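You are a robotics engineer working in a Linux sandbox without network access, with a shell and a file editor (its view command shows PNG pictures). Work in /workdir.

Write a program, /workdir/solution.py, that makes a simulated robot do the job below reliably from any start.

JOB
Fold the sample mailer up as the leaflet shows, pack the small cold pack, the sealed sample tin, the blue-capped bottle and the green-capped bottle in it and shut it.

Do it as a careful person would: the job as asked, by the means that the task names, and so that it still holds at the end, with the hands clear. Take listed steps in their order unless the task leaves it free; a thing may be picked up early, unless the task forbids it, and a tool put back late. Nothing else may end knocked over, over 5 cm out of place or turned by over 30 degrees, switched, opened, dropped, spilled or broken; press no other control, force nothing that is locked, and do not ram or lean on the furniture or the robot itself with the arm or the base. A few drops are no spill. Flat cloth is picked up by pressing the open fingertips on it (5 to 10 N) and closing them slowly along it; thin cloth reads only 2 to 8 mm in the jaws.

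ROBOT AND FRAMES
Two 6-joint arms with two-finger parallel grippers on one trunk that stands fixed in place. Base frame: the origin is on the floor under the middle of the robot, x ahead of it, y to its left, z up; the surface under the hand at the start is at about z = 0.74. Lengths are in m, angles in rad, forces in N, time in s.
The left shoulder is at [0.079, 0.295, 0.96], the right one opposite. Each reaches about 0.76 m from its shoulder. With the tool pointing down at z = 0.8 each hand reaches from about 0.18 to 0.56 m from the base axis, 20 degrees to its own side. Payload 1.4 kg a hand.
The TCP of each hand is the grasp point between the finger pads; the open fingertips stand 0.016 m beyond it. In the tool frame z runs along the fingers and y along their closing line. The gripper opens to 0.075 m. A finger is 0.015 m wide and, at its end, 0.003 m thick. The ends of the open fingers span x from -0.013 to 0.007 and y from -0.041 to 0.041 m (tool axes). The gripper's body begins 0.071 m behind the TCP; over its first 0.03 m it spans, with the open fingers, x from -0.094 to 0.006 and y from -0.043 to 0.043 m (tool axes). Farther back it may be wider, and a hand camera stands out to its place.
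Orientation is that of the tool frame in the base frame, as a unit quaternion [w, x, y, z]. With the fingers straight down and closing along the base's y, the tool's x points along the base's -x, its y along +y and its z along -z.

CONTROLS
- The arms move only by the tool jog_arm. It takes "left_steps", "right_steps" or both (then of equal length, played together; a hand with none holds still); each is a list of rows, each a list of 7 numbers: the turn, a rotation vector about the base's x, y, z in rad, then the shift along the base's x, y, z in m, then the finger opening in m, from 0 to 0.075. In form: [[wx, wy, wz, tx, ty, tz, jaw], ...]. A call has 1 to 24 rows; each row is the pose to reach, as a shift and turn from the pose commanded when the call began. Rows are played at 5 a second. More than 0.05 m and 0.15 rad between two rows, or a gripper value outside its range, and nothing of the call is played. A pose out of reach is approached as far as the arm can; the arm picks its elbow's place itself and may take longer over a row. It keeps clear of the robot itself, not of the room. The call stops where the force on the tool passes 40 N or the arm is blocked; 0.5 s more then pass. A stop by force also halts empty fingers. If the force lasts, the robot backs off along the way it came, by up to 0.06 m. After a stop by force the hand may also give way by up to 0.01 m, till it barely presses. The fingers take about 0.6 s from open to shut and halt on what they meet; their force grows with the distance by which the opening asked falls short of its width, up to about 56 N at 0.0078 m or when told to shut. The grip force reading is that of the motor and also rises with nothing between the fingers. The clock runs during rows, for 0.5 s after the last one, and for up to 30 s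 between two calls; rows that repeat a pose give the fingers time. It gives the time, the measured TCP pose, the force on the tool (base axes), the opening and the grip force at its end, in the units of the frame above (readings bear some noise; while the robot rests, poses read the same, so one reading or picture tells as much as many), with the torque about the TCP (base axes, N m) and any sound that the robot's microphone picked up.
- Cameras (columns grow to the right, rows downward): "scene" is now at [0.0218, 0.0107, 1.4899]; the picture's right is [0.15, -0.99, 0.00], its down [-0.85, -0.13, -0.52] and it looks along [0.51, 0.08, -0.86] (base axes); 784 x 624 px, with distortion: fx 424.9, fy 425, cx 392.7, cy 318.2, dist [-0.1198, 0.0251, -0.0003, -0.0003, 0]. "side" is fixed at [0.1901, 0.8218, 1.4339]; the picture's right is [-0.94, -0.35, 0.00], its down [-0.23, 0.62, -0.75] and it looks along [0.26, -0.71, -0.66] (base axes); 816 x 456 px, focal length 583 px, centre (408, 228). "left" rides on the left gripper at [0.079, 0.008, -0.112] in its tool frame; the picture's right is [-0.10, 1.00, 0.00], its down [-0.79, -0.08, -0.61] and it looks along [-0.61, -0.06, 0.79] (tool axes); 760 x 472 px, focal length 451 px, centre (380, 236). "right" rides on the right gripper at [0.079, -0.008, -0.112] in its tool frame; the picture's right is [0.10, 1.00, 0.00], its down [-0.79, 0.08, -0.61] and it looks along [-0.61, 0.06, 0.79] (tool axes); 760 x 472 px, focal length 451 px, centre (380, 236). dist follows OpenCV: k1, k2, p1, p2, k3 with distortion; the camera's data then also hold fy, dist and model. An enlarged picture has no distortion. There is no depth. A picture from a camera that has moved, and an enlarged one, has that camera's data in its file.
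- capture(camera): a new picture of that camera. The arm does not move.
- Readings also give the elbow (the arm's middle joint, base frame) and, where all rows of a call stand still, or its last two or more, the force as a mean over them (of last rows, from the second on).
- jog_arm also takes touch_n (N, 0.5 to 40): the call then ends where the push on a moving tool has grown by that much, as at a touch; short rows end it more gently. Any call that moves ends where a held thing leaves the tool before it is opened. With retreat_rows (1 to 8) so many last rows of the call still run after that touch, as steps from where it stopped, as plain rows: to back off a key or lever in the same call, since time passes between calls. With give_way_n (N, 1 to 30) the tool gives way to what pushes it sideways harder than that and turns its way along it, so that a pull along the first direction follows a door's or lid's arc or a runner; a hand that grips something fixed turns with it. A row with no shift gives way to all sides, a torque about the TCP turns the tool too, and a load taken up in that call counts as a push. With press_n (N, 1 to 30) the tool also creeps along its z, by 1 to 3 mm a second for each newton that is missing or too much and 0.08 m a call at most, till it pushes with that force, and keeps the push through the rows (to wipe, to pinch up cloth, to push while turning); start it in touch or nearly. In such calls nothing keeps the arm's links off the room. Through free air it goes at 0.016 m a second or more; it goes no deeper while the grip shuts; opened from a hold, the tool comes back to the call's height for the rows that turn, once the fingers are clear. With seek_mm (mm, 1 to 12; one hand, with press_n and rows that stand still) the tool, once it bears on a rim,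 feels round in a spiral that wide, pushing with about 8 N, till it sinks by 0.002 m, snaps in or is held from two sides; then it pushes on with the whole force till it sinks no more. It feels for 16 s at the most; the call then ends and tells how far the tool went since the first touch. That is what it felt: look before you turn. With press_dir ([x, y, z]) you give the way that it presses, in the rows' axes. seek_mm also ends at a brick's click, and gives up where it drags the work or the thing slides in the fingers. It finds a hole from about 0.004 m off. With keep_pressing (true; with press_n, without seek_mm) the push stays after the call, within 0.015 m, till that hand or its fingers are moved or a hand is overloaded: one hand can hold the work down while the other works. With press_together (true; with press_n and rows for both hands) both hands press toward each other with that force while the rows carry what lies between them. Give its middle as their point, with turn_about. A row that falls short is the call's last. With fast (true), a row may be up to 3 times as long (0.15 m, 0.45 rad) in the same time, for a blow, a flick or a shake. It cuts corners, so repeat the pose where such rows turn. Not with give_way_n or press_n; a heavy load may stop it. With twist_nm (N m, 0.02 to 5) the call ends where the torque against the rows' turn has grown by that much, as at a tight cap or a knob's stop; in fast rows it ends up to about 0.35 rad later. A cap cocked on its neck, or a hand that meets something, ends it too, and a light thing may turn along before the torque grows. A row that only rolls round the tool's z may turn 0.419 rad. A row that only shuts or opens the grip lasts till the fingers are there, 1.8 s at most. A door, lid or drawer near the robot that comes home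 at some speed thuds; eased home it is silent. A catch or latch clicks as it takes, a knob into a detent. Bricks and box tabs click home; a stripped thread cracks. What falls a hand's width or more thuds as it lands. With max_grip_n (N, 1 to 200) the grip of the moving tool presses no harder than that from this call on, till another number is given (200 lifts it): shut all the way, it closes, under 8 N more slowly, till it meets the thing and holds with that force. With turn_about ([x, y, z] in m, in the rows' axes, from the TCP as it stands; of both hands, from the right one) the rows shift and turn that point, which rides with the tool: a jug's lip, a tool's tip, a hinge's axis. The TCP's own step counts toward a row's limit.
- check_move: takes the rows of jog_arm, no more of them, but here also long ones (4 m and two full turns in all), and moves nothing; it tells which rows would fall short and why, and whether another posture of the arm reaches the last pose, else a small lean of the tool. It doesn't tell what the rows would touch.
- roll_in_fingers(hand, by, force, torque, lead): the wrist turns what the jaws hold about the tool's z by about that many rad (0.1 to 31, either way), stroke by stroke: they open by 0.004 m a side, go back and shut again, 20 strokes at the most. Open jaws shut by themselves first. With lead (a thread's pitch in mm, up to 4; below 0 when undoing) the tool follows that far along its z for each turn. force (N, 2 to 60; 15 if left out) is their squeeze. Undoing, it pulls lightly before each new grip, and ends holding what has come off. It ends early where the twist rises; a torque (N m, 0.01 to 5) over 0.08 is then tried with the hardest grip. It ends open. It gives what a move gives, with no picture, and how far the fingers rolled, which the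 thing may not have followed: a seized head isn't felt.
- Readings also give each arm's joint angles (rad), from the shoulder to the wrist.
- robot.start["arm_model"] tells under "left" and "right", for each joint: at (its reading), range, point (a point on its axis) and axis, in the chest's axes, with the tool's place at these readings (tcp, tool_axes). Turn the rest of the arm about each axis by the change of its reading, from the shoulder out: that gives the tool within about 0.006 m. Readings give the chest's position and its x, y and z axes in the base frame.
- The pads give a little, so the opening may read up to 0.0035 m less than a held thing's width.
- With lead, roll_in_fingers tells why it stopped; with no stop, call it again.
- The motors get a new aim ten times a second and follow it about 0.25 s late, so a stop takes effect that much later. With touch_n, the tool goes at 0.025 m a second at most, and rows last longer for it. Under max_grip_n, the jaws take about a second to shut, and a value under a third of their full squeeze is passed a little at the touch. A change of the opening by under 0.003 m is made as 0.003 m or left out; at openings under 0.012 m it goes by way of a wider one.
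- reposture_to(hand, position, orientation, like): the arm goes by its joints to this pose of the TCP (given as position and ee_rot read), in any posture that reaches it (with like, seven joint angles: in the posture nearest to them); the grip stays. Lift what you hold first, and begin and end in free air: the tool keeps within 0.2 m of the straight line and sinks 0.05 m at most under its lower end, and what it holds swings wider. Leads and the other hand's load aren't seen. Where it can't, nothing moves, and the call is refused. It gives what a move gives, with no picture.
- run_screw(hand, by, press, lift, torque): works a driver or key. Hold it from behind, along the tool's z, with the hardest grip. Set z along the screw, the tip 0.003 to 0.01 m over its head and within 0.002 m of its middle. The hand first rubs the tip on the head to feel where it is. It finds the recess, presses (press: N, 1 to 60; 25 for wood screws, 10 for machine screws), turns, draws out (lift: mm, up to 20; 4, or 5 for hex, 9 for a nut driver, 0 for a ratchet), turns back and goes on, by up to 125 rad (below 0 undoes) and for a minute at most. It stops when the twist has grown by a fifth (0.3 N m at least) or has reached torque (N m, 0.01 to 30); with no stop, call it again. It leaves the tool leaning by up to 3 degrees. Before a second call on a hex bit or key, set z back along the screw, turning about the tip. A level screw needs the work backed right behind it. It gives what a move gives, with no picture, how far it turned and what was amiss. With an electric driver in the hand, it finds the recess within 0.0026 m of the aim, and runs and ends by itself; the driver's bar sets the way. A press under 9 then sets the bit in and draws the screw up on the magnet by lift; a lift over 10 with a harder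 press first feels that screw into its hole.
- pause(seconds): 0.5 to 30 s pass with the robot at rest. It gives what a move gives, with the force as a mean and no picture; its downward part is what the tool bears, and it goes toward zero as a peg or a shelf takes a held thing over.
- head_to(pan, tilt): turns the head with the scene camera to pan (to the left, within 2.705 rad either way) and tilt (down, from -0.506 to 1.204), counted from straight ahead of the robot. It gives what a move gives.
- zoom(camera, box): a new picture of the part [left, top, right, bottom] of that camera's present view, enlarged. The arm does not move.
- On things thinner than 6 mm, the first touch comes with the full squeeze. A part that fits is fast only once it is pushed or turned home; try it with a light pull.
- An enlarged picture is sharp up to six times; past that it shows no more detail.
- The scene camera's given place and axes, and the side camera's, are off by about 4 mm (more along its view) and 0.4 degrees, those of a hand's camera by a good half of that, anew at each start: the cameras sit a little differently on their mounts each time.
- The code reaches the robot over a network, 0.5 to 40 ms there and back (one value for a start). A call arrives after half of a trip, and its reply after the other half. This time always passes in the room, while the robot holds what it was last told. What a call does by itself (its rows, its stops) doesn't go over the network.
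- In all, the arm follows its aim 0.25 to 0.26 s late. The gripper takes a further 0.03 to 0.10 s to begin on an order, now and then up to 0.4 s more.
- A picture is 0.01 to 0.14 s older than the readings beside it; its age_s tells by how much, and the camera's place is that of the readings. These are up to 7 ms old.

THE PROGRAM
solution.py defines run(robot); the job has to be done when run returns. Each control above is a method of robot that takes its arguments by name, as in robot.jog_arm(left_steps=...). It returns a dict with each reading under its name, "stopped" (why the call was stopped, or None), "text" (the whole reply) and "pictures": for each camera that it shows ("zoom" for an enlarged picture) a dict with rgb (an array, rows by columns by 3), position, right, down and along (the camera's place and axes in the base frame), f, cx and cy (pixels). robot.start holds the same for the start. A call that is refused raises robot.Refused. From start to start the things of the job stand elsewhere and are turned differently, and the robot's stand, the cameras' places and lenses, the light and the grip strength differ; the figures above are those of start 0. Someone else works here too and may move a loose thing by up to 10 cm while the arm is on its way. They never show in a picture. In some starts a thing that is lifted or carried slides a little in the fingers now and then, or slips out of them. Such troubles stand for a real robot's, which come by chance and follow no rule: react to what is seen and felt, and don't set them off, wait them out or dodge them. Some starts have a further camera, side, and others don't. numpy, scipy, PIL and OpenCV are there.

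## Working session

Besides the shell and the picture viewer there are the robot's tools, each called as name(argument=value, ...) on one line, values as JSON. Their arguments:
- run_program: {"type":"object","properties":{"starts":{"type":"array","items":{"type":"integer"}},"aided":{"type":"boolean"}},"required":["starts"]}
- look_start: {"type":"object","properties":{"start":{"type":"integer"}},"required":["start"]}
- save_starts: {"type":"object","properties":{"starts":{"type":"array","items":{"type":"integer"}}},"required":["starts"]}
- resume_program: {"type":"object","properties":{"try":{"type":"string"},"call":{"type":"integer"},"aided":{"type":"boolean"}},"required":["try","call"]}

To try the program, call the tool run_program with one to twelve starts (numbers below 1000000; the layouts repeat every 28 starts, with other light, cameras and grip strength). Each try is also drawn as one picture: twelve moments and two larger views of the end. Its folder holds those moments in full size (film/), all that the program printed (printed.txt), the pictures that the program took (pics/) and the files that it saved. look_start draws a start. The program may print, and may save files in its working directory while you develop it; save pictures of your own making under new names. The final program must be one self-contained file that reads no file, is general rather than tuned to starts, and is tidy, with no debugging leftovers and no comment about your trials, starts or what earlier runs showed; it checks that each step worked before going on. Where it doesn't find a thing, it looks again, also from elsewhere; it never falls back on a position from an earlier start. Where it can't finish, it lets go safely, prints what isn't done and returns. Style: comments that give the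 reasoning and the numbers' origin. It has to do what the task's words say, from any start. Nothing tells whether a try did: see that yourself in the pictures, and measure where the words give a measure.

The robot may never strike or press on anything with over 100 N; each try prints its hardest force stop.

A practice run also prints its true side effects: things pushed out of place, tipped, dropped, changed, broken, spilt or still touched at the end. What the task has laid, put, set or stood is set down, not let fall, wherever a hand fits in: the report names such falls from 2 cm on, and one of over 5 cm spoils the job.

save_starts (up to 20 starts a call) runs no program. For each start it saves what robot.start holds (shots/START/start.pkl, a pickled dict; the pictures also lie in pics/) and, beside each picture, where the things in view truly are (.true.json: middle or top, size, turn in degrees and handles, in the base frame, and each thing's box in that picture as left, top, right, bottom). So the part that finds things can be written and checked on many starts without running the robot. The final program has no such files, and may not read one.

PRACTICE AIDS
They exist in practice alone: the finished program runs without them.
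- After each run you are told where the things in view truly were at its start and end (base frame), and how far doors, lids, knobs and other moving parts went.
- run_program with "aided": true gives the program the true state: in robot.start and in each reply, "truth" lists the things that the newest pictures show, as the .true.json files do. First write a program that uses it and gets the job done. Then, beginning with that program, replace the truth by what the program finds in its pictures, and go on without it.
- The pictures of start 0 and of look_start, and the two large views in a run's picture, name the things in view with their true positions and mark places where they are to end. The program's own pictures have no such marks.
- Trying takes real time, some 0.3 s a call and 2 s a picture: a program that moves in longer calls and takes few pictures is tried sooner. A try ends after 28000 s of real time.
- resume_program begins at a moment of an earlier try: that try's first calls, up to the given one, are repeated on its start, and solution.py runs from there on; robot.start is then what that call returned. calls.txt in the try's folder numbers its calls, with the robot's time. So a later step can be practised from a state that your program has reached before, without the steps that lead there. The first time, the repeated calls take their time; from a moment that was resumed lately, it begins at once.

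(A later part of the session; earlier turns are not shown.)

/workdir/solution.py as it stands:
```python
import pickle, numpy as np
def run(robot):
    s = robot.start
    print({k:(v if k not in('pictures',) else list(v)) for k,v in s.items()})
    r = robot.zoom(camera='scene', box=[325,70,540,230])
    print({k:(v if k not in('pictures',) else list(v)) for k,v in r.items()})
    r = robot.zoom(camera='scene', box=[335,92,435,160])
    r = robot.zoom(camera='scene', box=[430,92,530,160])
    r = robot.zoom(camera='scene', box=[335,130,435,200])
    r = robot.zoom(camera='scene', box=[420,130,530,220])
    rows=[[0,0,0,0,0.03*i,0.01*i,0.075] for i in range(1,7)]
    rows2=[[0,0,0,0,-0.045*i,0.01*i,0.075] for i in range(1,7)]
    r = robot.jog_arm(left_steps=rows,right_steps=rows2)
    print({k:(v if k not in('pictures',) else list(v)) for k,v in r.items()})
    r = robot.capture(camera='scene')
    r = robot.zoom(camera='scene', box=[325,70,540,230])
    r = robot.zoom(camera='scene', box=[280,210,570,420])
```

View /workdir/runs/002_start0/pics/008_zoom.png

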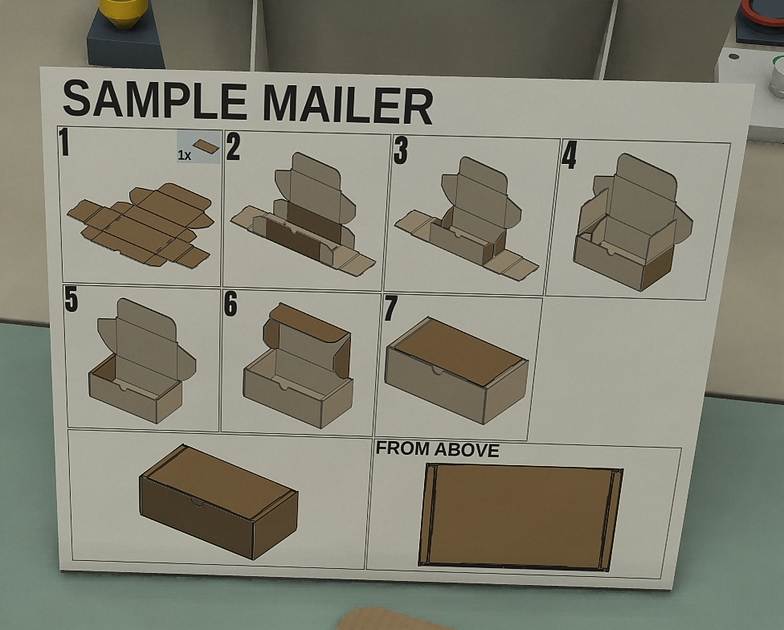

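View /workdir/runs/002_start0/pics/002_zoom.png

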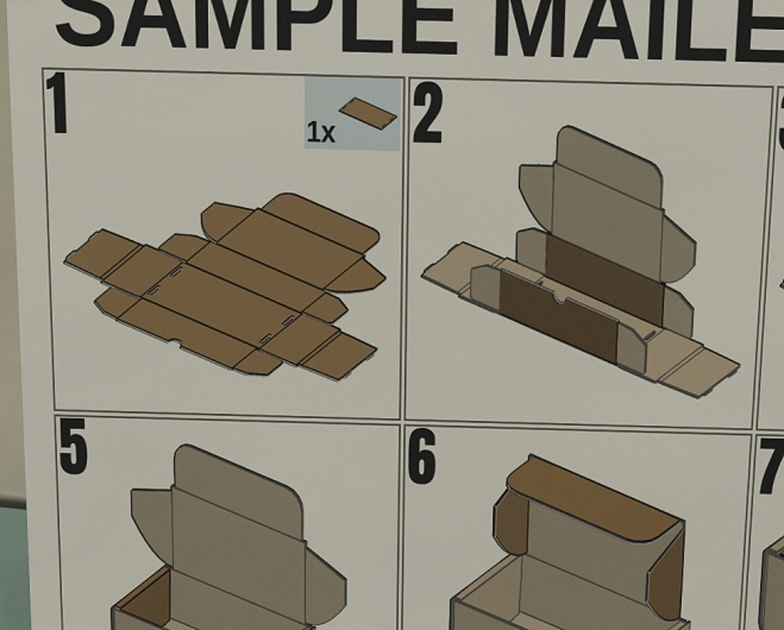

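View /workdir/runs/002_start0/pics/003_zoom.png

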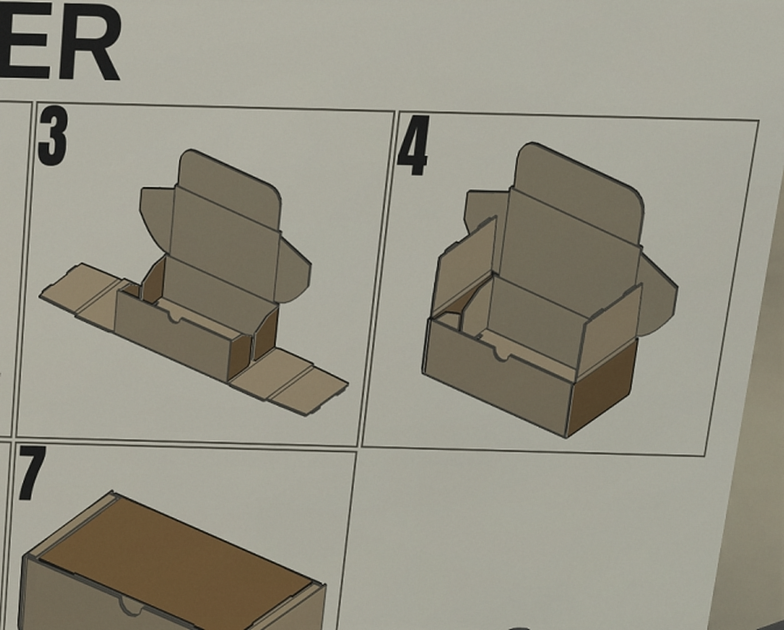

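View /workdir/runs/002_start0/pics/004_zoom.png

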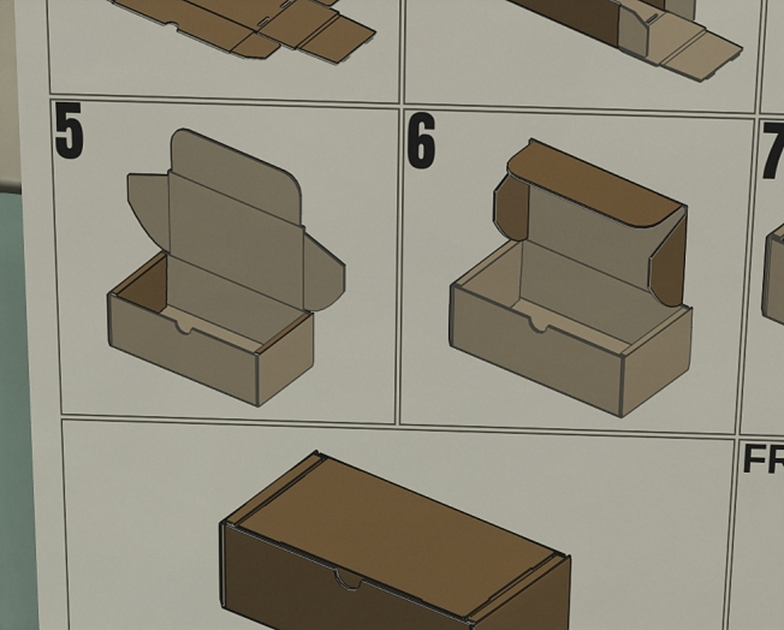

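View /workdir/runs/002_start0/pics/009_zoom.png

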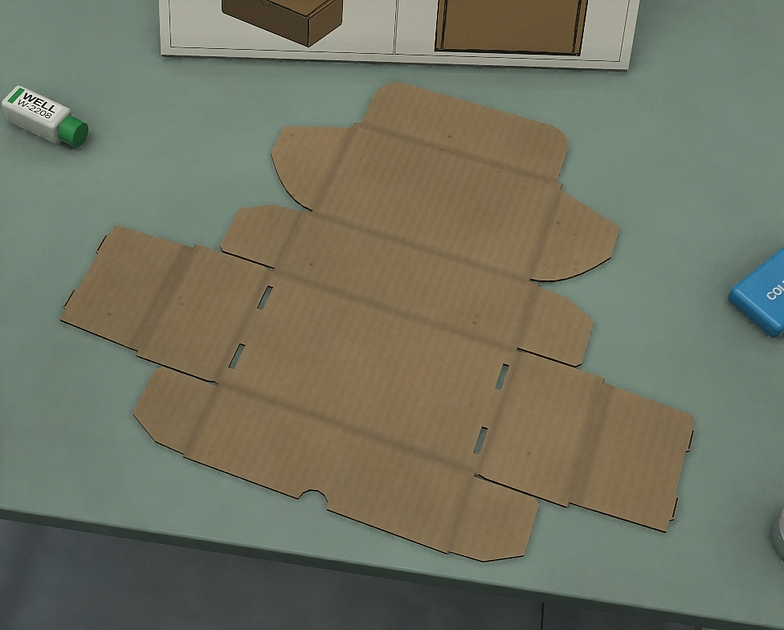

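View /workdir/runs/002_start0/film.png

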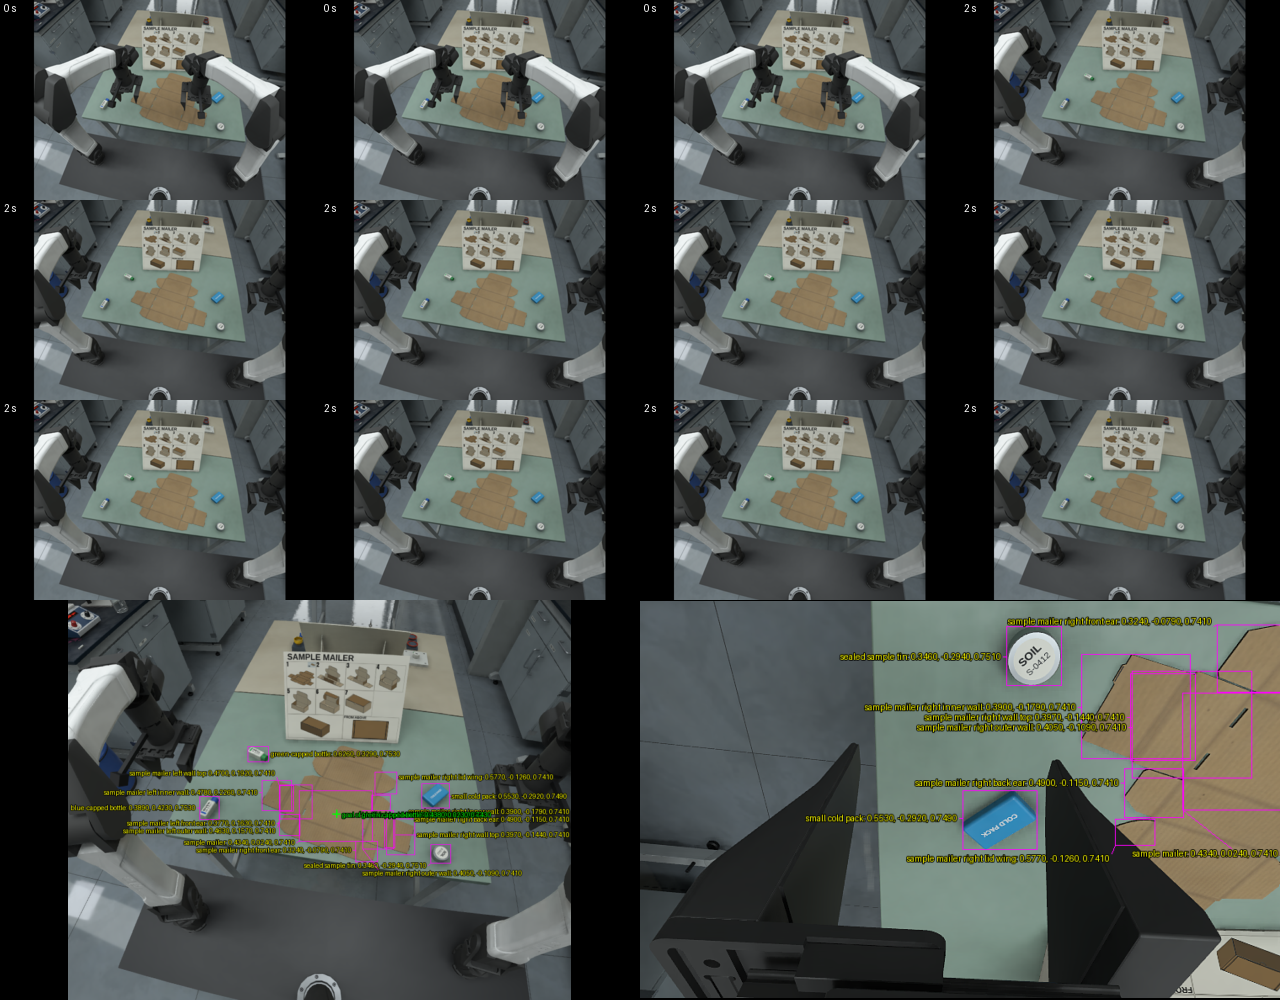

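```bash
cd /workdir; cat > /tmp/a.py <<'EOF'
import json,glob,pickle,numpy as np
from PIL import Image
for s in range(14):
    th={}
    for f in glob.glob(f'shots/{s}/pics/*.true.json'):
        for t in json.load(open(f))['things']: th[t['name']]=t
    st=pickle.load(open(f'shots/{s}/start.pkl','rb'))
    print(s, list(st['pictures']), st['left_position'], st['right_position'], st['head pan, tilt'], st['chest position'])
    for n,t in th.items():
        if 'moves' not in t: print('   ',n,t.get('centre',t.get('top')),t['size'],t['yaw'],t.get('foot_top_z'))
ims=[Image.open(f'shots/{s}/pics/000_scene.png') for s in range(14)]
print([i.size for i in ims])
W=Image.new('RGB',(4*500,4*400))
for k,i in enumerate(ims): W.paste(i.resize((500,400)),((k%4)*500,(k//4)*400))
W.save('/tmp/m.png')
EOF
python3 /tmp/a.py
```

```text
0 ['scene', 'right', 'left', 'side'] [0.3277, 0.2153, 0.9521] [0.3238, -0.0897, 0.9525] [0.155, 1.028] [-0.0002, -0.0001, 0.9601]
    sample mailer [0.434, 0.024, 0.741] [0.206, 0.108, 0.003] -102.0 [0.74, 0.743]
    small cold pack [0.553, -0.292, 0.749] [0.085, 0.05, 0.018] -42.0 [0.74, 0.758]
    sample mailer inside [0.438, 0.023, 0.743] [0.162, 0.081] -102.0 None
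    sealed sample tin [0.346, -0.294, 0.751] [0.05, 0.05, 0.022] 144.0 [0.74, 0.762]
    blue-capped bottle [0.389, 0.423, 0.753] [0.074, 0.026, 0.026] -12.0 [0.74, 0.766]
    green-capped bottle [0.626, 0.329, 0.753] [0.074, 0.026, 0.026] -111.0 [0.74, 0.766]
1 ['scene', 'right', 'left', 'side'] [0.2602, 0.092, 1.0073] [0.3069, -0.1325, 0.954] [0.009, 1.009] [-0.0001, -0.0001, 0.9602]
    sample mailer [0.455, -0.02, 0.741] [0.206, 0.108, 0.003] -78.0 [0.74, 0.743]
    small cold pack [0.636, -0.244, 0.749] [0.085, 0.05, 0.018] -15.0 [0.74, 0.758]
    sample mailer inside [0.459, -0.019, 0.743] [0.162, 0.081] -78.0 None
    sealed sample tin [0.388, -0.308, 0.751] [0.05, 0.05, 0.022] 74.0 [0.74, 0.762]
    blue-capped bottle [0.596, 0.249, 0.753] [0.074, 0.026, 0.026] -27.0 [0.74, 0.766]
    green-capped bottle [0.435, 0.284, 0.753] [0.074, 0.026, 0.026] 93.0 [0.74, 0.766]
2 ['scene', 'right', 'left', 'side'] [0.3675, 0.4642, 0.9524] [0.3034, -0.2522, 1.0076] [-0.098, 1.136] [-0.0001, 0.0, 0.9601]
    sample mailer [0.458, -0.065, 0.741] [0.206, 0.108, 0.003] -96.0 [0.74, 0.743]
    small cold pack [0.618, -0.412, 0.749] [0.085, 0.05, 0.018] 100.0 [0.74, 0.758]
    sample mailer inside [0.462, -0.065, 0.743] [0.162, 0.081] -96.0 None
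    sealed sample tin [0.406, -0.503, 0.751] [0.05, 0.05, 0.022] 153.0 [0.74, 0.762]
    blue-capped bottle [0.686, 0.111, 0.753] [0.074, 0.026, 0.026] -26.0 [0.74, 0.766]
    green-capped bottle [0.55, 0.234, 0.753] [0.074, 0.026, 0.026] 36.0 [0.74, 0.766]
3 ['scene', 'right', 'left', 'side'] [0.3188, 0.2328, 1.0179] [0.2865, -0.4234, 0.9858] [0.101, 0.881] [-0.0, -0.0001, 0.9599]
    sample mailer [0.414, 0.078, 0.741] [0.206, 0.108, 0.003] -87.0 [0.74, 0.743]
    small cold pack [0.52, -0.295, 0.749] [0.085, 0.05, 0.018] -70.0 [0.74, 0.758]
    sample mailer inside [0.418, 0.078, 0.743] [0.162, 0.081] -87.0 None
    sealed sample tin [0.582, -0.113, 0.751] [0.05, 0.05, 0.022] 90.0 [0.74, 0.762]
    blue-capped bottle [0.514, 0.33, 0.753] [0.074, 0.026, 0.026] -19.0 [0.74, 0.766]
    green-capped bottle [0.554, 0.468, 0.753] [0.074, 0.026, 0.026] -53.0 [0.74, 0.766]
4 ['scene', 'right', 'left', 'side'] [0.2984, 0.1496, 0.9826] [0.3237, -0.0796, 0.9521] [0.012, 1.028] [-0.0, 0.0002, 0.96]
    sample mailer [0.411, 0.038, 0.741] [0.206, 0.108, 0.003] -105.0 [0.74, 0.743]
    small cold pack [0.328, -0.245, 0.749] [0.085, 0.05, 0.018] 121.0 [0.74, 0.758]
    sample mailer inside [0.415, 0.037, 0.743] [0.162, 0.081] -105.0 None
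    sealed sample tin [0.479, -0.227, 0.751] [0.05, 0.05, 0.022] -23.0 [0.74, 0.762]
    blue-capped bottle [0.46, 0.405, 0.753] [0.074, 0.026, 0.026] -158.0 [0.74, 0.766]
    green-capped bottle [0.351, 0.288, 0.753] [0.074, 0.026, 0.026] -63.0 [0.74, 0.766]
5 ['scene', 'right', 'left', 'side'] [0.3265, 0.0724, 0.9546] [0.311, -0.2379, 0.9533] [-0.161, 1.026] [0.0, 0.0, 0.96]
    sample mailer [0.471, -0.084, 0.741] [0.206, 0.108, 0.003] -91.0 [0.74, 0.743]
    small cold pack [0.427, -0.475, 0.749] [0.085, 0.05, 0.018] 127.0 [0.74, 0.758]
    sample mailer inside [0.475, -0.084, 0.743] [0.162, 0.081] -91.0 None
    sealed sample tin [0.484, -0.379, 0.751] [0.05, 0.05, 0.022] 7.0 [0.74, 0.762]
    blue-capped bottle [0.413, 0.295, 0.753] [0.074, 0.026, 0.026] -6.0 [0.74, 0.766]
    green-capped bottle [0.597, 0.267, 0.753] [0.074, 0.026, 0.026] -142.0 [0.74, 0.766]
6 ['scene', 'right', 'left', 'side'] [0.3169, 0.0948, 0.9548] [0.3342, -0.2122, 0.9523] [-0.222, 1.107] [-0.0, 0.0, 0.96]
    sample mailer [0.485, -0.007, 0.741] [0.206, 0.108, 0.003] 90.0 [0.74, 0.743]
    small cold pack [0.334, -0.455, 0.749] [0.085, 0.05, 0.018] 20.0 [0.74, 0.758]
    sample mailer inside [0.481, -0.007, 0.743] [0.162, 0.081] 90.0 None
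    sealed sample tin [0.367, -0.276, 0.751] [0.05, 0.05, 0.022] 4.0 [0.74, 0.762]
    blue-capped bottle [0.342, 0.286, 0.753] [0.074, 0.026, 0.026] 143.0 [0.74, 0.766]
    green-capped bottle [0.276, 0.156, 0.753] [0.074, 0.026, 0.026] -105.0 [0.74, 0.766]
7 ['scene', 'right', 'left', 'side'] [0.3201, 0.093, 0.9532] [0.3206, -0.5305, 0.9537] [0.056, 1.059] [0.0001, -0.0001, 0.9601]
    sample mailer [0.428, -0.019, 0.741] [0.206, 0.108, 0.003] -92.0 [0.74, 0.743]
    small cold pack [0.541, -0.385, 0.749] [0.085, 0.05, 0.018] -165.0 [0.74, 0.758]
    sample mailer inside [0.432, -0.019, 0.743] [0.162, 0.081] -92.0 None
    sealed sample tin [0.587, -0.238, 0.751] [0.05, 0.05, 0.022] 45.0 [0.74, 0.762]
    blue-capped bottle [0.308, 0.208, 0.753] [0.074, 0.026, 0.026] -66.0 [0.74, 0.766]
    green-capped bottle [0.409, 0.379, 0.753] [0.074, 0.026, 0.026] -124.0 [0.74, 0.766]
8 ['scene', 'right', 'left', 'side'] [0.3338, 0.2109, 0.9528] [0.3654, -0.4674, 0.9526] [0.218, 1.033] [0.0003, -0.0, 0.9601]
    sample mailer [0.461, 0.104, 0.741] [0.206, 0.108, 0.003] -92.0 [0.74, 0.743]
    small cold pack [0.652, -0.218, 0.749] [0.085, 0.05, 0.018] 175.0 [0.74, 0.758]
    sample mailer inside [0.465, 0.103, 0.743] [0.162, 0.081] -92.0 None
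    sealed sample tin [0.456, -0.261, 0.751] [0.05, 0.05, 0.022] 123.0 [0.74, 0.762]
    blue-capped bottle [0.618, 0.433, 0.753] [0.074, 0.026, 0.026] 19.0 [0.74, 0.766]
    green-capped bottle [0.472, 0.456, 0.753] [0.074, 0.026, 0.026] -164.0 [0.74, 0.766]
9 ['scene', 'right', 'left', 'side'] [0.358, 0.1719, 0.9533] [0.3224, -0.0931, 0.9753] [0.049, 1.031] [0.0001, -0.0001, 0.9599]
    sample mailer [0.362, 0.05, 0.741] [0.206, 0.108, 0.003] -59.0 [0.74, 0.743]
    small cold pack [0.354, -0.321, 0.749] [0.085, 0.05, 0.018] 74.0 [0.74, 0.758]
    sample mailer inside [0.366, 0.053, 0.743] [0.162, 0.081] -59.0 None
    sealed sample tin [0.588, -0.134, 0.751] [0.05, 0.05, 0.022] -29.0 [0.74, 0.762]
    blue-capped bottle [0.67, 0.309, 0.753] [0.074, 0.026, 0.026] 173.0 [0.74, 0.766]
    green-capped bottle [0.424, 0.39, 0.753] [0.074, 0.026, 0.026] 119.0 [0.74, 0.766]
10 ['scene', 'right', 'left', 'side'] [0.3291, 0.2173, 1.0002] [0.2785, -0.4404, 0.9497] [0.26, 0.956] [0.0, -0.0001, 0.9601]
    sample mailer [0.429, 0.033, 0.741] [0.206, 0.108, 0.003] -83.0 [0.74, 0.743]
    small cold pack [0.628, -0.208, 0.749] [0.085, 0.05, 0.018] -179.0 [0.74, 0.758]
    sample mailer inside [0.433, 0.034, 0.743] [0.162, 0.081] -83.0 None
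    sealed sample tin [0.464, -0.255, 0.751] [0.05, 0.05, 0.022] -92.0 [0.74, 0.762]
    blue-capped bottle [0.585, 0.413, 0.753] [0.074, 0.026, 0.026] 64.0 [0.74, 0.766]
    green-capped bottle [0.483, 0.338, 0.753] [0.074, 0.026, 0.026] 110.0 [0.74, 0.766]
11 ['scene', 'right', 'left', 'side'] [0.3533, 0.1742, 0.9521] [0.3393, -0.509, 0.9523] [-0.086, 0.831] [0.0, 0.0001, 0.9601]
    sample mailer [0.413, 0.02, 0.741] [0.206, 0.108, 0.003] -86.0 [0.74, 0.743]
    small cold pack [0.508, -0.324, 0.749] [0.085, 0.05, 0.018] -169.0 [0.74, 0.758]
    sample mailer inside [0.417, 0.02, 0.743] [0.162, 0.081] -86.0 None
    sealed sample tin [0.644, -0.199, 0.751] [0.05, 0.05, 0.022] -126.0 [0.74, 0.762]
    blue-capped bottle [0.457, 0.387, 0.753] [0.074, 0.026, 0.026] 2.0 [0.74, 0.766]
    green-capped bottle [0.583, 0.276, 0.753] [0.074, 0.026, 0.026] 90.0 [0.74, 0.766]
12 ['scene', 'right', 'left', 'side'] [0.3636, 0.168, 0.9531] [0.3729, -0.2003, 0.952] [-0.122, 1.103] [0.0001, -0.0, 0.96]
    sample mailer [0.338, 0.014, 0.742] [0.206, 0.108, 0.003] -93.0 [0.74, 0.743]
    small cold pack [0.366, -0.478, 0.749] [0.085, 0.05, 0.018] 7.0 [0.74, 0.758]
    sample mailer inside [0.342, 0.014, 0.743] [0.162, 0.081] -93.0 None
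    sealed sample tin [0.403, -0.196, 0.751] [0.05, 0.05, 0.022] -104.0 [0.74, 0.762]
    blue-capped bottle [0.513, 0.269, 0.753] [0.074, 0.026, 0.026] -22.0 [0.74, 0.766]
    green-capped bottle [0.329, 0.329, 0.753] [0.074, 0.026, 0.026] -68.0 [0.74, 0.766]
13 ['scene', 'right', 'left', 'side'] [0.2672, 0.0664, 1.0089] [0.3385, -0.2034, 0.987] [-0.014, 1.161] [0.0001, -0.0, 0.96]
    sample mailer [0.316, -0.072, 0.741] [0.206, 0.108, 0.003] -43.0 [0.74, 0.743]
    small cold pack [0.347, -0.351, 0.749] [0.085, 0.05, 0.018] 126.0 [0.74, 0.758]
    sample mailer inside [0.319, -0.069, 0.743] [0.162, 0.081] -43.0 None
    sealed sample tin [0.453, -0.367, 0.751] [0.05, 0.05, 0.022] 7.0 [0.74, 0.762]
    blue-capped bottle [0.252, 0.169, 0.753] [0.074, 0.026, 0.026] -158.0 [0.74, 0.766]
    green-capped bottle [0.285, 0.329, 0.753] [0.074, 0.026, 0.026] -34.0 [0.74, 0.766]
[(784, 624), (784, 624), (784, 624), (784, 624), (784, 624), (784, 624), (784, 624), (784, 624), (784, 624), (784, 624), (784, 624), (784, 624), (784, 624), (784, 624)]
```

View /tmp/m.png

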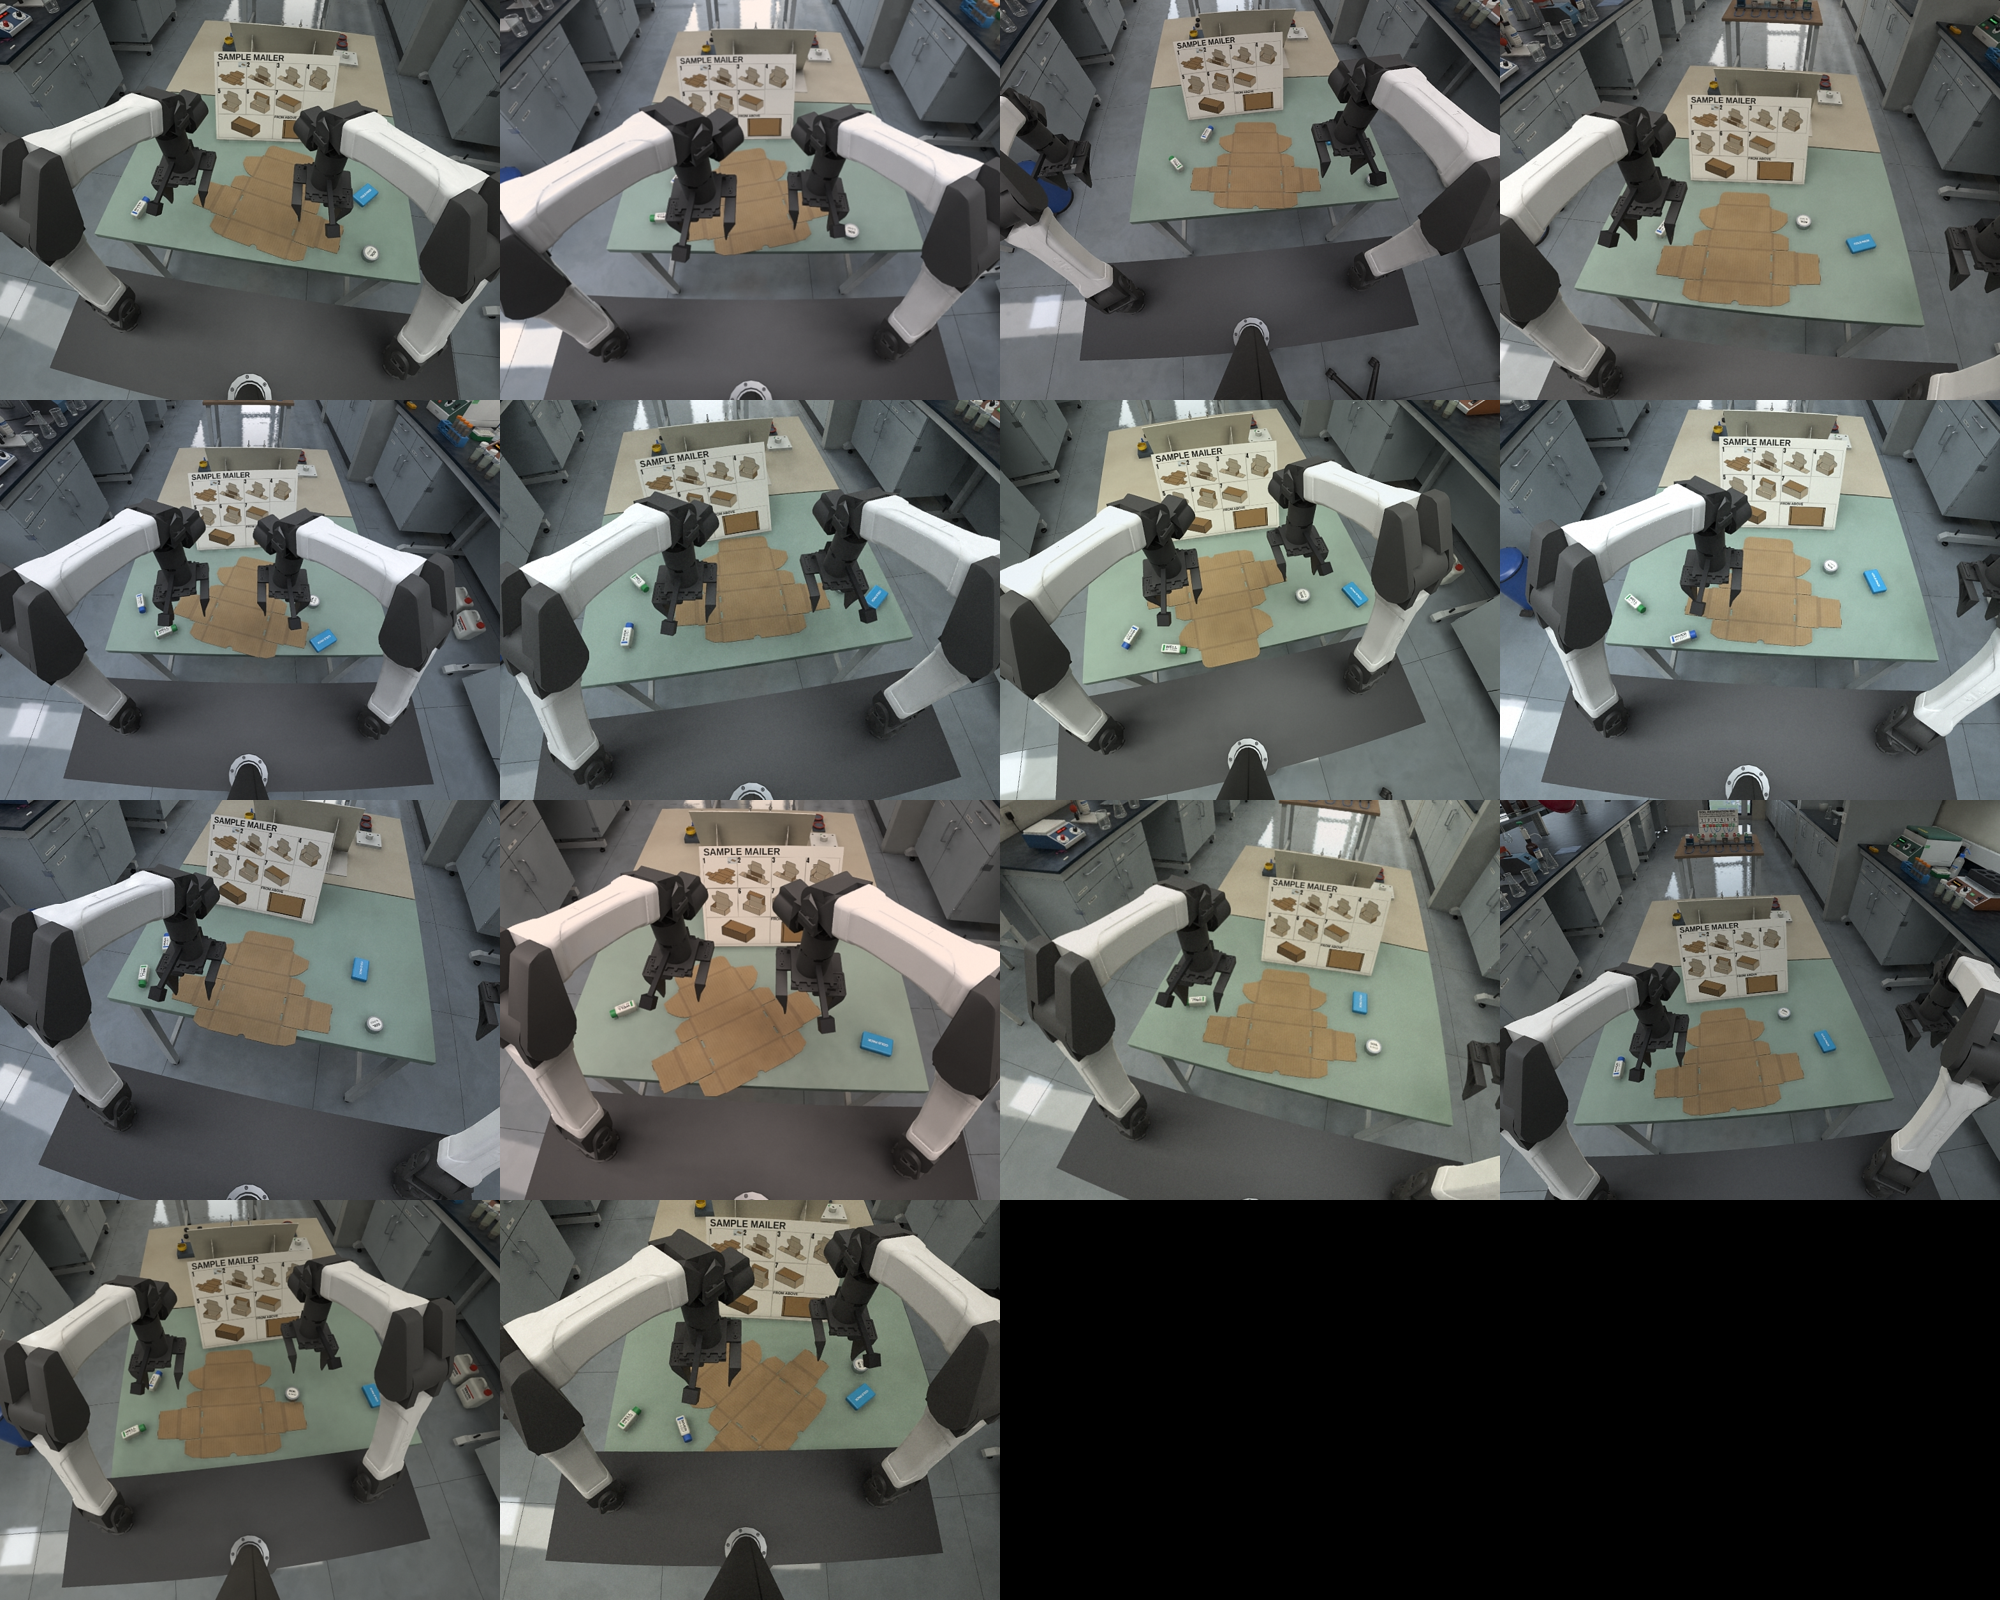

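```bash
mkdir -p /workdir/dev; cd /workdir; cat > dev/lib0.py <<'EOF'
import numpy as np, cv2, pickle, os, sys
from scipy.spatial.transform import Rotation as Rot, Slerp
np.set_printoptions(precision=4, suppress=True, linewidth=200)
def q2R(q): return Rot.from_quat([q[1],q[2],q[3],q[0]]).as_matrix()
def R2q(R):
    q=Rot.from_matrix(R).as_quat(); return [float(q[3]),float(q[0]),float(q[1]),float(q[2])]
def rv(v): return Rot.from_rotvec(v).as_matrix()
def Rx(d): return rv([np.radians(d),0,0])
def Ry(d): return rv([0,np.radians(d),0])
def Rz(d): return rv([0,0,np.radians(d)])
DOWN=np.diag([-1.,1,-1])
class Bot:
    def __init__(s,robot):
        s.r=robot; s.last=robot.start
        s.cmd={h:(np.array(s.last[h+'_position']),q2R(s.last[h+'_ee_rot'])) for h in('left','right')}
        s.jaw={h:min(0.075,s.last[h+'_gripper_width']) for h in('left','right')}
    def pose(s,h): return np.array(s.last[h+'_position']),q2R(s.last[h+'_ee_rot'])
    def play(s,paths,**kw):
        n=max(len(p) for p in paths.values())
        for i in range(0,n,24):
            args={}
            for h,p in paths.items():
                p=p+[p[-1]]*(n-len(p)); p0,R0=s.cmd[h]
                args[h+'_steps']=[[*map(float,Rot.from_matrix(R@R0.T).as_rotvec()),*map(float,x-p0),float(j)] for x,R,j in p[i:i+24]]
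                x,R,j=p[i:i+24][-1]; s.cmd[h]=(x,R); s.jaw[h]=j
            s.last=s.r.jog_arm(**args,**kw)
            if s.last['stopped']: print('STOP',s.last['stopped']); break
        return s.last
    def line(s,h,p,R=None,jaw=None,step=0.04,astep=0.14,start=None):
        p0,R0=start or s.cmd[h]; p=np.array(p,float); R=R0 if R is None else R
        w=Rot.from_matrix(R@R0.T).as_rotvec()
        n=max(1,int(np.ceil(max(np.linalg.norm(p-p0)/step,np.linalg.norm(w)/astep))))
        j=s.jaw[h] if jaw is None else jaw
        return [(p0+(p-p0)*k/n,rv(w*k/n)@R0,j) for k in range(1,n+1)]
    def go(s,h,p,R=None,jaw=None,step=0.04,**kw):
        return s.play({h:s.line(h,p,R,jaw,step)},**kw)
    def show(s,h,tag=''):
        p,R=s.pose(h); c,Rc=s.cmd[h]
        print(tag,h,'t',s.last['time'],'p',p,'err',(p-c)*1000,'rot',np.degrees(Rot.from_matrix(R@Rc.T).as_rotvec()).round(1),'F',s.last[h+'_wrist_force'],'w',s.last[h+'_gripper_width'],'q',s.last[h+'_joint angles'])
def project(pic,P):
    d=np.atleast_2d(P)-np.array(pic['position']); x=d@pic['right']; y=d@pic['down']; z=d@pic['along']
    x=x/z;y=y/z
    if pic.get('dist') is not None:
        k1,k2,p1,p2,k3=pic['dist']; r=x*x+y*y; f=1+k1*r+k2*r*r+k3*r**3
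        x,y=x*f+2*p1*x*y+p2*(r+2*x*x), y*f+p1*(r+2*y*y)+2*p2*x*y
    return np.c_[pic['f']*x+pic['cx'],pic.get('fy',pic['f'])*y+pic['cy']]
def zoom_at(robot,cam,pic,P,half):
    u,v=project(pic,P)[0]; H,W=pic['rgb'].shape[:2]; a=half; b=half*H/W
    u=np.clip(u,a,W-a); v=np.clip(v,b,H-b)
    return robot.zoom(camera=cam,box=[int(u-a),int(v-b),int(u+a),int(v+b)])
EOF
cat > /tmp/e.py <<'EOF'
def run(robot):
    print(os.getcwd(), os.listdir('.'), os.path.exists('/workdir/dev/lib0.py'), os.cpu_count())
    b=Bot(robot)
    b.play({'left':b.line('left',[0.33,0.42,1.0],DOWN),'right':b.line('right',[0.3,-0.42,1.0],DOWN)})
    b.show('left');b.show('right')
    print(b.last['text'])
    sc=robot.capture(camera='scene')['pictures']['scene']
    print({k:v for k,v in sc.items() if k!='rgb'})
    th={}
    for P in ([0.44,0.15,0.743],[0.40,-0.11,0.743],[0.6,0.07,0.743],[0.57,-0.08,0.743],[0.37,0.03,0.743]):
        r=zoom_at(robot,'scene',sc,P,70)
        for t in r['truth']: th[t['name']]=t
        print(len(r['truth']),[t['name'][14:] for t in r['truth']])
    r=zoom_at(robot,'scene',sc,[0.49,0.01,0.743],135)
    for t in th.values(): print(t)
    sd=robot.start['pictures']['side']
    for R,j in ((DOWN,0.075),(DOWN,0.0),(Rz(-70)@DOWN,0.0),(Rx(80)@DOWN,0.0),(Rx(80)@DOWN,0.075)):
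        b.go('left',[0.42,0.2,0.86],R,j); b.go('left',[0.42,0.2,0.86],R,j); b.show('left')
        c=b.pose('left')[0]+R@[-0.02,0,-0.06]
        zoom_at(robot,'side',sd,c,170)
        zoom_at(robot,'scene',sc,c,100)
        robot.capture(camera='left')
    print(robot.check_move(left_steps=[[0,0,0,0.5,0,0,0.05]])['text'])
EOF
cat dev/lib0.py /tmp/e.py > solution.py
```

```text
(no output)
```

run_program(starts=[0], aided=true)

```text
start 0: the program ran to its end; ended at 16 s after 34 calls; force stops 0; side effects: none; picture: runs/003_start0/film.png
truly, at the start (base frame, m): sample mailer middle [0.434, 0.024, 0.741], turned -102.0 degrees; small cold pack middle [0.553, -0.292, 0.749], turned -42.0 degrees; sample mailer inside top [0.438, 0.023, 0.743], turned -102.0 degrees; sealed sample tin middle [0.346, -0.294, 0.751], turned 144.0 degrees; blue-capped bottle middle [0.389, 0.423, 0.753], turned -12.0 degrees; green-capped bottle middle [0.626, 0.329, 0.753], turned -111.0 degrees; sample mailer right front ear middle [0.324, -0.079, 0.741], turned to -0.0 degrees (shut 90.0, open 0.0); sample mailer left front ear middle [0.377, 0.163, 0.741], turned to -0.0 degrees (shut 90.0, open 0.0); sample mailer right outer wall middle [0.405, -0.109, 0.741], turned to -0.0 degrees (shut 90.0, open 0.0); sample mailer right wall top middle [0.397, -0.144, 0.741], turned to 0.0 degrees (shut 90.0, open 0.0); sample mailer right inner wall middle [0.39, -0.179, 0.741], turned to 0.0 degrees (shut 90.0, open 0.0); sample mailer front wall middle [0.35, 0.042, 0.741], turned to 0.0 degrees (shut 90.0, open 0.0); sample mailer left wall top middle [0.47, 0.192, 0.741], turned to 0.0 degrees (shut 90.0, open 0.0); sample mailer left outer wall middle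 [0.463, 0.157, 0.741], turned to -0.0 degrees (shut 90.0, open 0.0); sample mailer left inner wall middle [0.478, 0.226, 0.741], turned to 0.0 degrees (shut 90.0, open 0.0); sample mailer right back ear middle [0.49, -0.115, 0.741], turned to 0.0 degrees (shut 90.0, open 0.0)
truly, at the end (base frame, m): sample mailer middle [0.434, 0.024, 0.741], turned -102.0 degrees; small cold pack middle [0.553, -0.292, 0.749], turned -42.0 degrees; sample mailer inside top [0.438, 0.023, 0.743], turned -102.0 degrees; sealed sample tin middle [0.346, -0.294, 0.751], turned 144.0 degrees; blue-capped bottle middle [0.389, 0.423, 0.753], turned -12.0 degrees; green-capped bottle middle [0.626, 0.329, 0.753], turned -111.0 degrees; sample mailer left front ear middle [0.377, 0.163, 0.741], turned to -0.0 degrees (shut 90.0, open 0.0); sample mailer left wall top middle [0.47, 0.192, 0.741], turned to 0.0 degrees (shut 90.0, open 0.0); sample mailer left outer wall middle [0.463, 0.157, 0.741], turned to -0.0 degrees (shut 90.0, open 0.0); sample mailer left inner wall middle [0.478, 0.226, 0.741], turned to 0.0 degrees (shut 90.0, open 0.0); sample mailer left back ear middle [0.543, 0.127, 0.741], turned to 0.0 degrees (shut 90.0, open 0.0); sample mailer front wall middle [0.35, 0.042, 0.741], turned to 0.0 degrees (shut 90.0, open 0.0); sample mailer back wall middle [0.518, 0.005, 0.741], turned to -0.0 degrees (shut 90.0, open 0.0); sample mailer left lid wing middle [0.626, 0.1, 0.741], turned to 0.0 degrees (shut 90.0, open 0.0); sample mailer lid middle [0.601, -0.013, 0.741], turned to -0.0 degrees (shut 90.0, open 0.0); sample mailer right front ear middle [0.324, -0.079, 0.741], turned to -0.0 degrees (shut 90.0, open 0.0)
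truly, parts that move: sample mailer right front ear turns from 90 (shut) to 0 (open) degrees: -0 at the start, -0 to -0 on the way, -0 at the end; sample mailer left front ear turns from 90 (shut) to 0 (open) degrees: -0 at the start, -0 to -0 on the way, -0 at the end; sample mailer right outer wall turns from 90 (shut) to 0 (open) degrees: -0 at the start, -0 to -0 on the way, -0 at the end; sample mailer right wall top turns from 90 (shut) to 0 (open) degrees: 0 at the start, 0 to 0 on the way, 0 at the end; sample mailer right inner wall turns from 90 (shut) to 0 (open) degrees: 0 at the start, 0 to 0 on the way, 0 at the end; sample mailer front wall turns from 90 (shut) to 0 (open) degrees: 0 at the start, 0 to 0 on the way, 0 at the end; sample mailer left wall top turns from 90 (shut) to 0 (open) degrees: 0 at the start, 0 to 0 on the way, 0 at the end; sample mailer left outer wall turns from 90 (shut) to 0 (open) degrees: -0 at the start, -0 to -0 on the way, -0 at the end
ns', 'axis': [0.98, -0.21, 0.0], 'pivot': [0.37, 0.14, 0.741], 'now': -0.0, 'shut_open': [90.0, 0.0]}
{'name': 'sample mailer left wall top', 'centre': [0.47, 0.192, 0.741], 'moves': 'turns', 'axis': [0.98, -0.21, 0.0], 'pivot': [0.47, 0.188, 0.741], 'now': 0.0, 'shut_open': [90.0, 0.0]}
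{'name': 'sample mailer right wall top', 'centre': [0.397, -0.144, 0.741], 'moves': 'turns', 'axis': [-0.98, 0.21, 0.0], 'pivot': [0.398, -0.141, 0.741], 'now': 0.0, 'shut_open': [90.0, 0.0]}
{'name': 'sample mailer left outer wall', 'centre': [0.463, 0.157, 0.741], 'moves': 'turns', 'axis': [0.98, -0.21, 0.0], 'pivot': [0.456, 0.125, 0.741], 'now': -0.0, 'shut_open': [90.0, 0.0]}
{'name': 'sample mailer right outer wall', 'centre': [0.405, -0.109, 0.741], 'moves': 'turns', 'axis': [-0.98, 0.21, 0.0], 'pivot': [0.412, -0.077, 0.741], 'now': -0.0, 'shut_open': [90.0, 0.0]}
{'name': 'sample mailer right front ear', 'centre': [0.324, -0.079, 0.741], 'handles': [[0.324, -0.098, 0.741]], 'moves': 'turns', 'axis': [-0.98, 0.21, 0.0], 'pivot': [0.327, -0.055, 0.741], 'now': -0.0, 'shut_open': [90.0, 0.0]}
{'name': 'sample mailer right back ear', 'centre': [0.49, -0.115, 0.741], 'handles': [[0.483, -0.132, 0.741]], 'moves': 'turns', 'axis': [-0.98, 0.21, 0.0], 'pivot': [0.498, -0.092, 0.741], 'now': 0.0, 'shut_open': [90.0, 0.0]}
{'name': 'sample mailer left back ear', 'centre': [0.543, 0.127, 0.741], 'handles': [[0.543, 0.145, 0.741]], 'moves': 'turns', 'axis': [0.98, -0.21, 0.0], 'pivot': [0.54, 0.103, 0.741], 'now': 0.0, 'shut_open': [90.0, 0.0]}
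 left t 5.3 p [0.4161 0.2009 0.8631] err [-3.9  0.9  3.1] rot [-0.   0.6 -0.3] F [-2.5, 1.4, 0.5] w 0.0751 q [0.243, 0.618, 0.0, 1.484, 1.049, 1.569, 0.237]
 left t 7.3 p [0.4162 0.2006 0.8632] err [-3.8  0.6  3.2] rot [-0.   0.6 -0.1] F [-3.0, 0.5, 0.3] w 0.0 q [0.243, 0.618, 0.0, 1.484, 1.049, 1.569, 0.241]
 left t 10.5 p [0.4188 0.2015 0.8557] err [-1.2  1.5 -4.3] rot [0.3 0.8 0.6] F [2.7, -1.1, -0.4] w 0.0 q [0.356, 0.583, 0.0, 1.571, 1.002, 1.569, -0.855]
 left t 13.8 p [0.4194 0.2015 0.8619] err [-0.6  1.5  1.9] rot [-20.3  13.4 -16.3] F [-3.4, 2.6, 0.7] w 0.0 q [0.595, 1.047, 0.0, 1.115, 1.522, 2.484, 0.449]
 left t 15.8 p [0.4192 0.2014 0.8614] err [-0.8  1.4  1.4] rot [-20.   13.1 -16.2] F [1.1, -0.1, 0.6] w 0.0748 q [0.595, 1.052, 0.0, 1.112, 1.529, 2.487, 0.457]
left hand would fall short: row 1 (row 1: joint 4 at its end (1 is at the shoulder); short by 0.488 m and 0.0 rad; no clear posture reaches the last pose from here)
```

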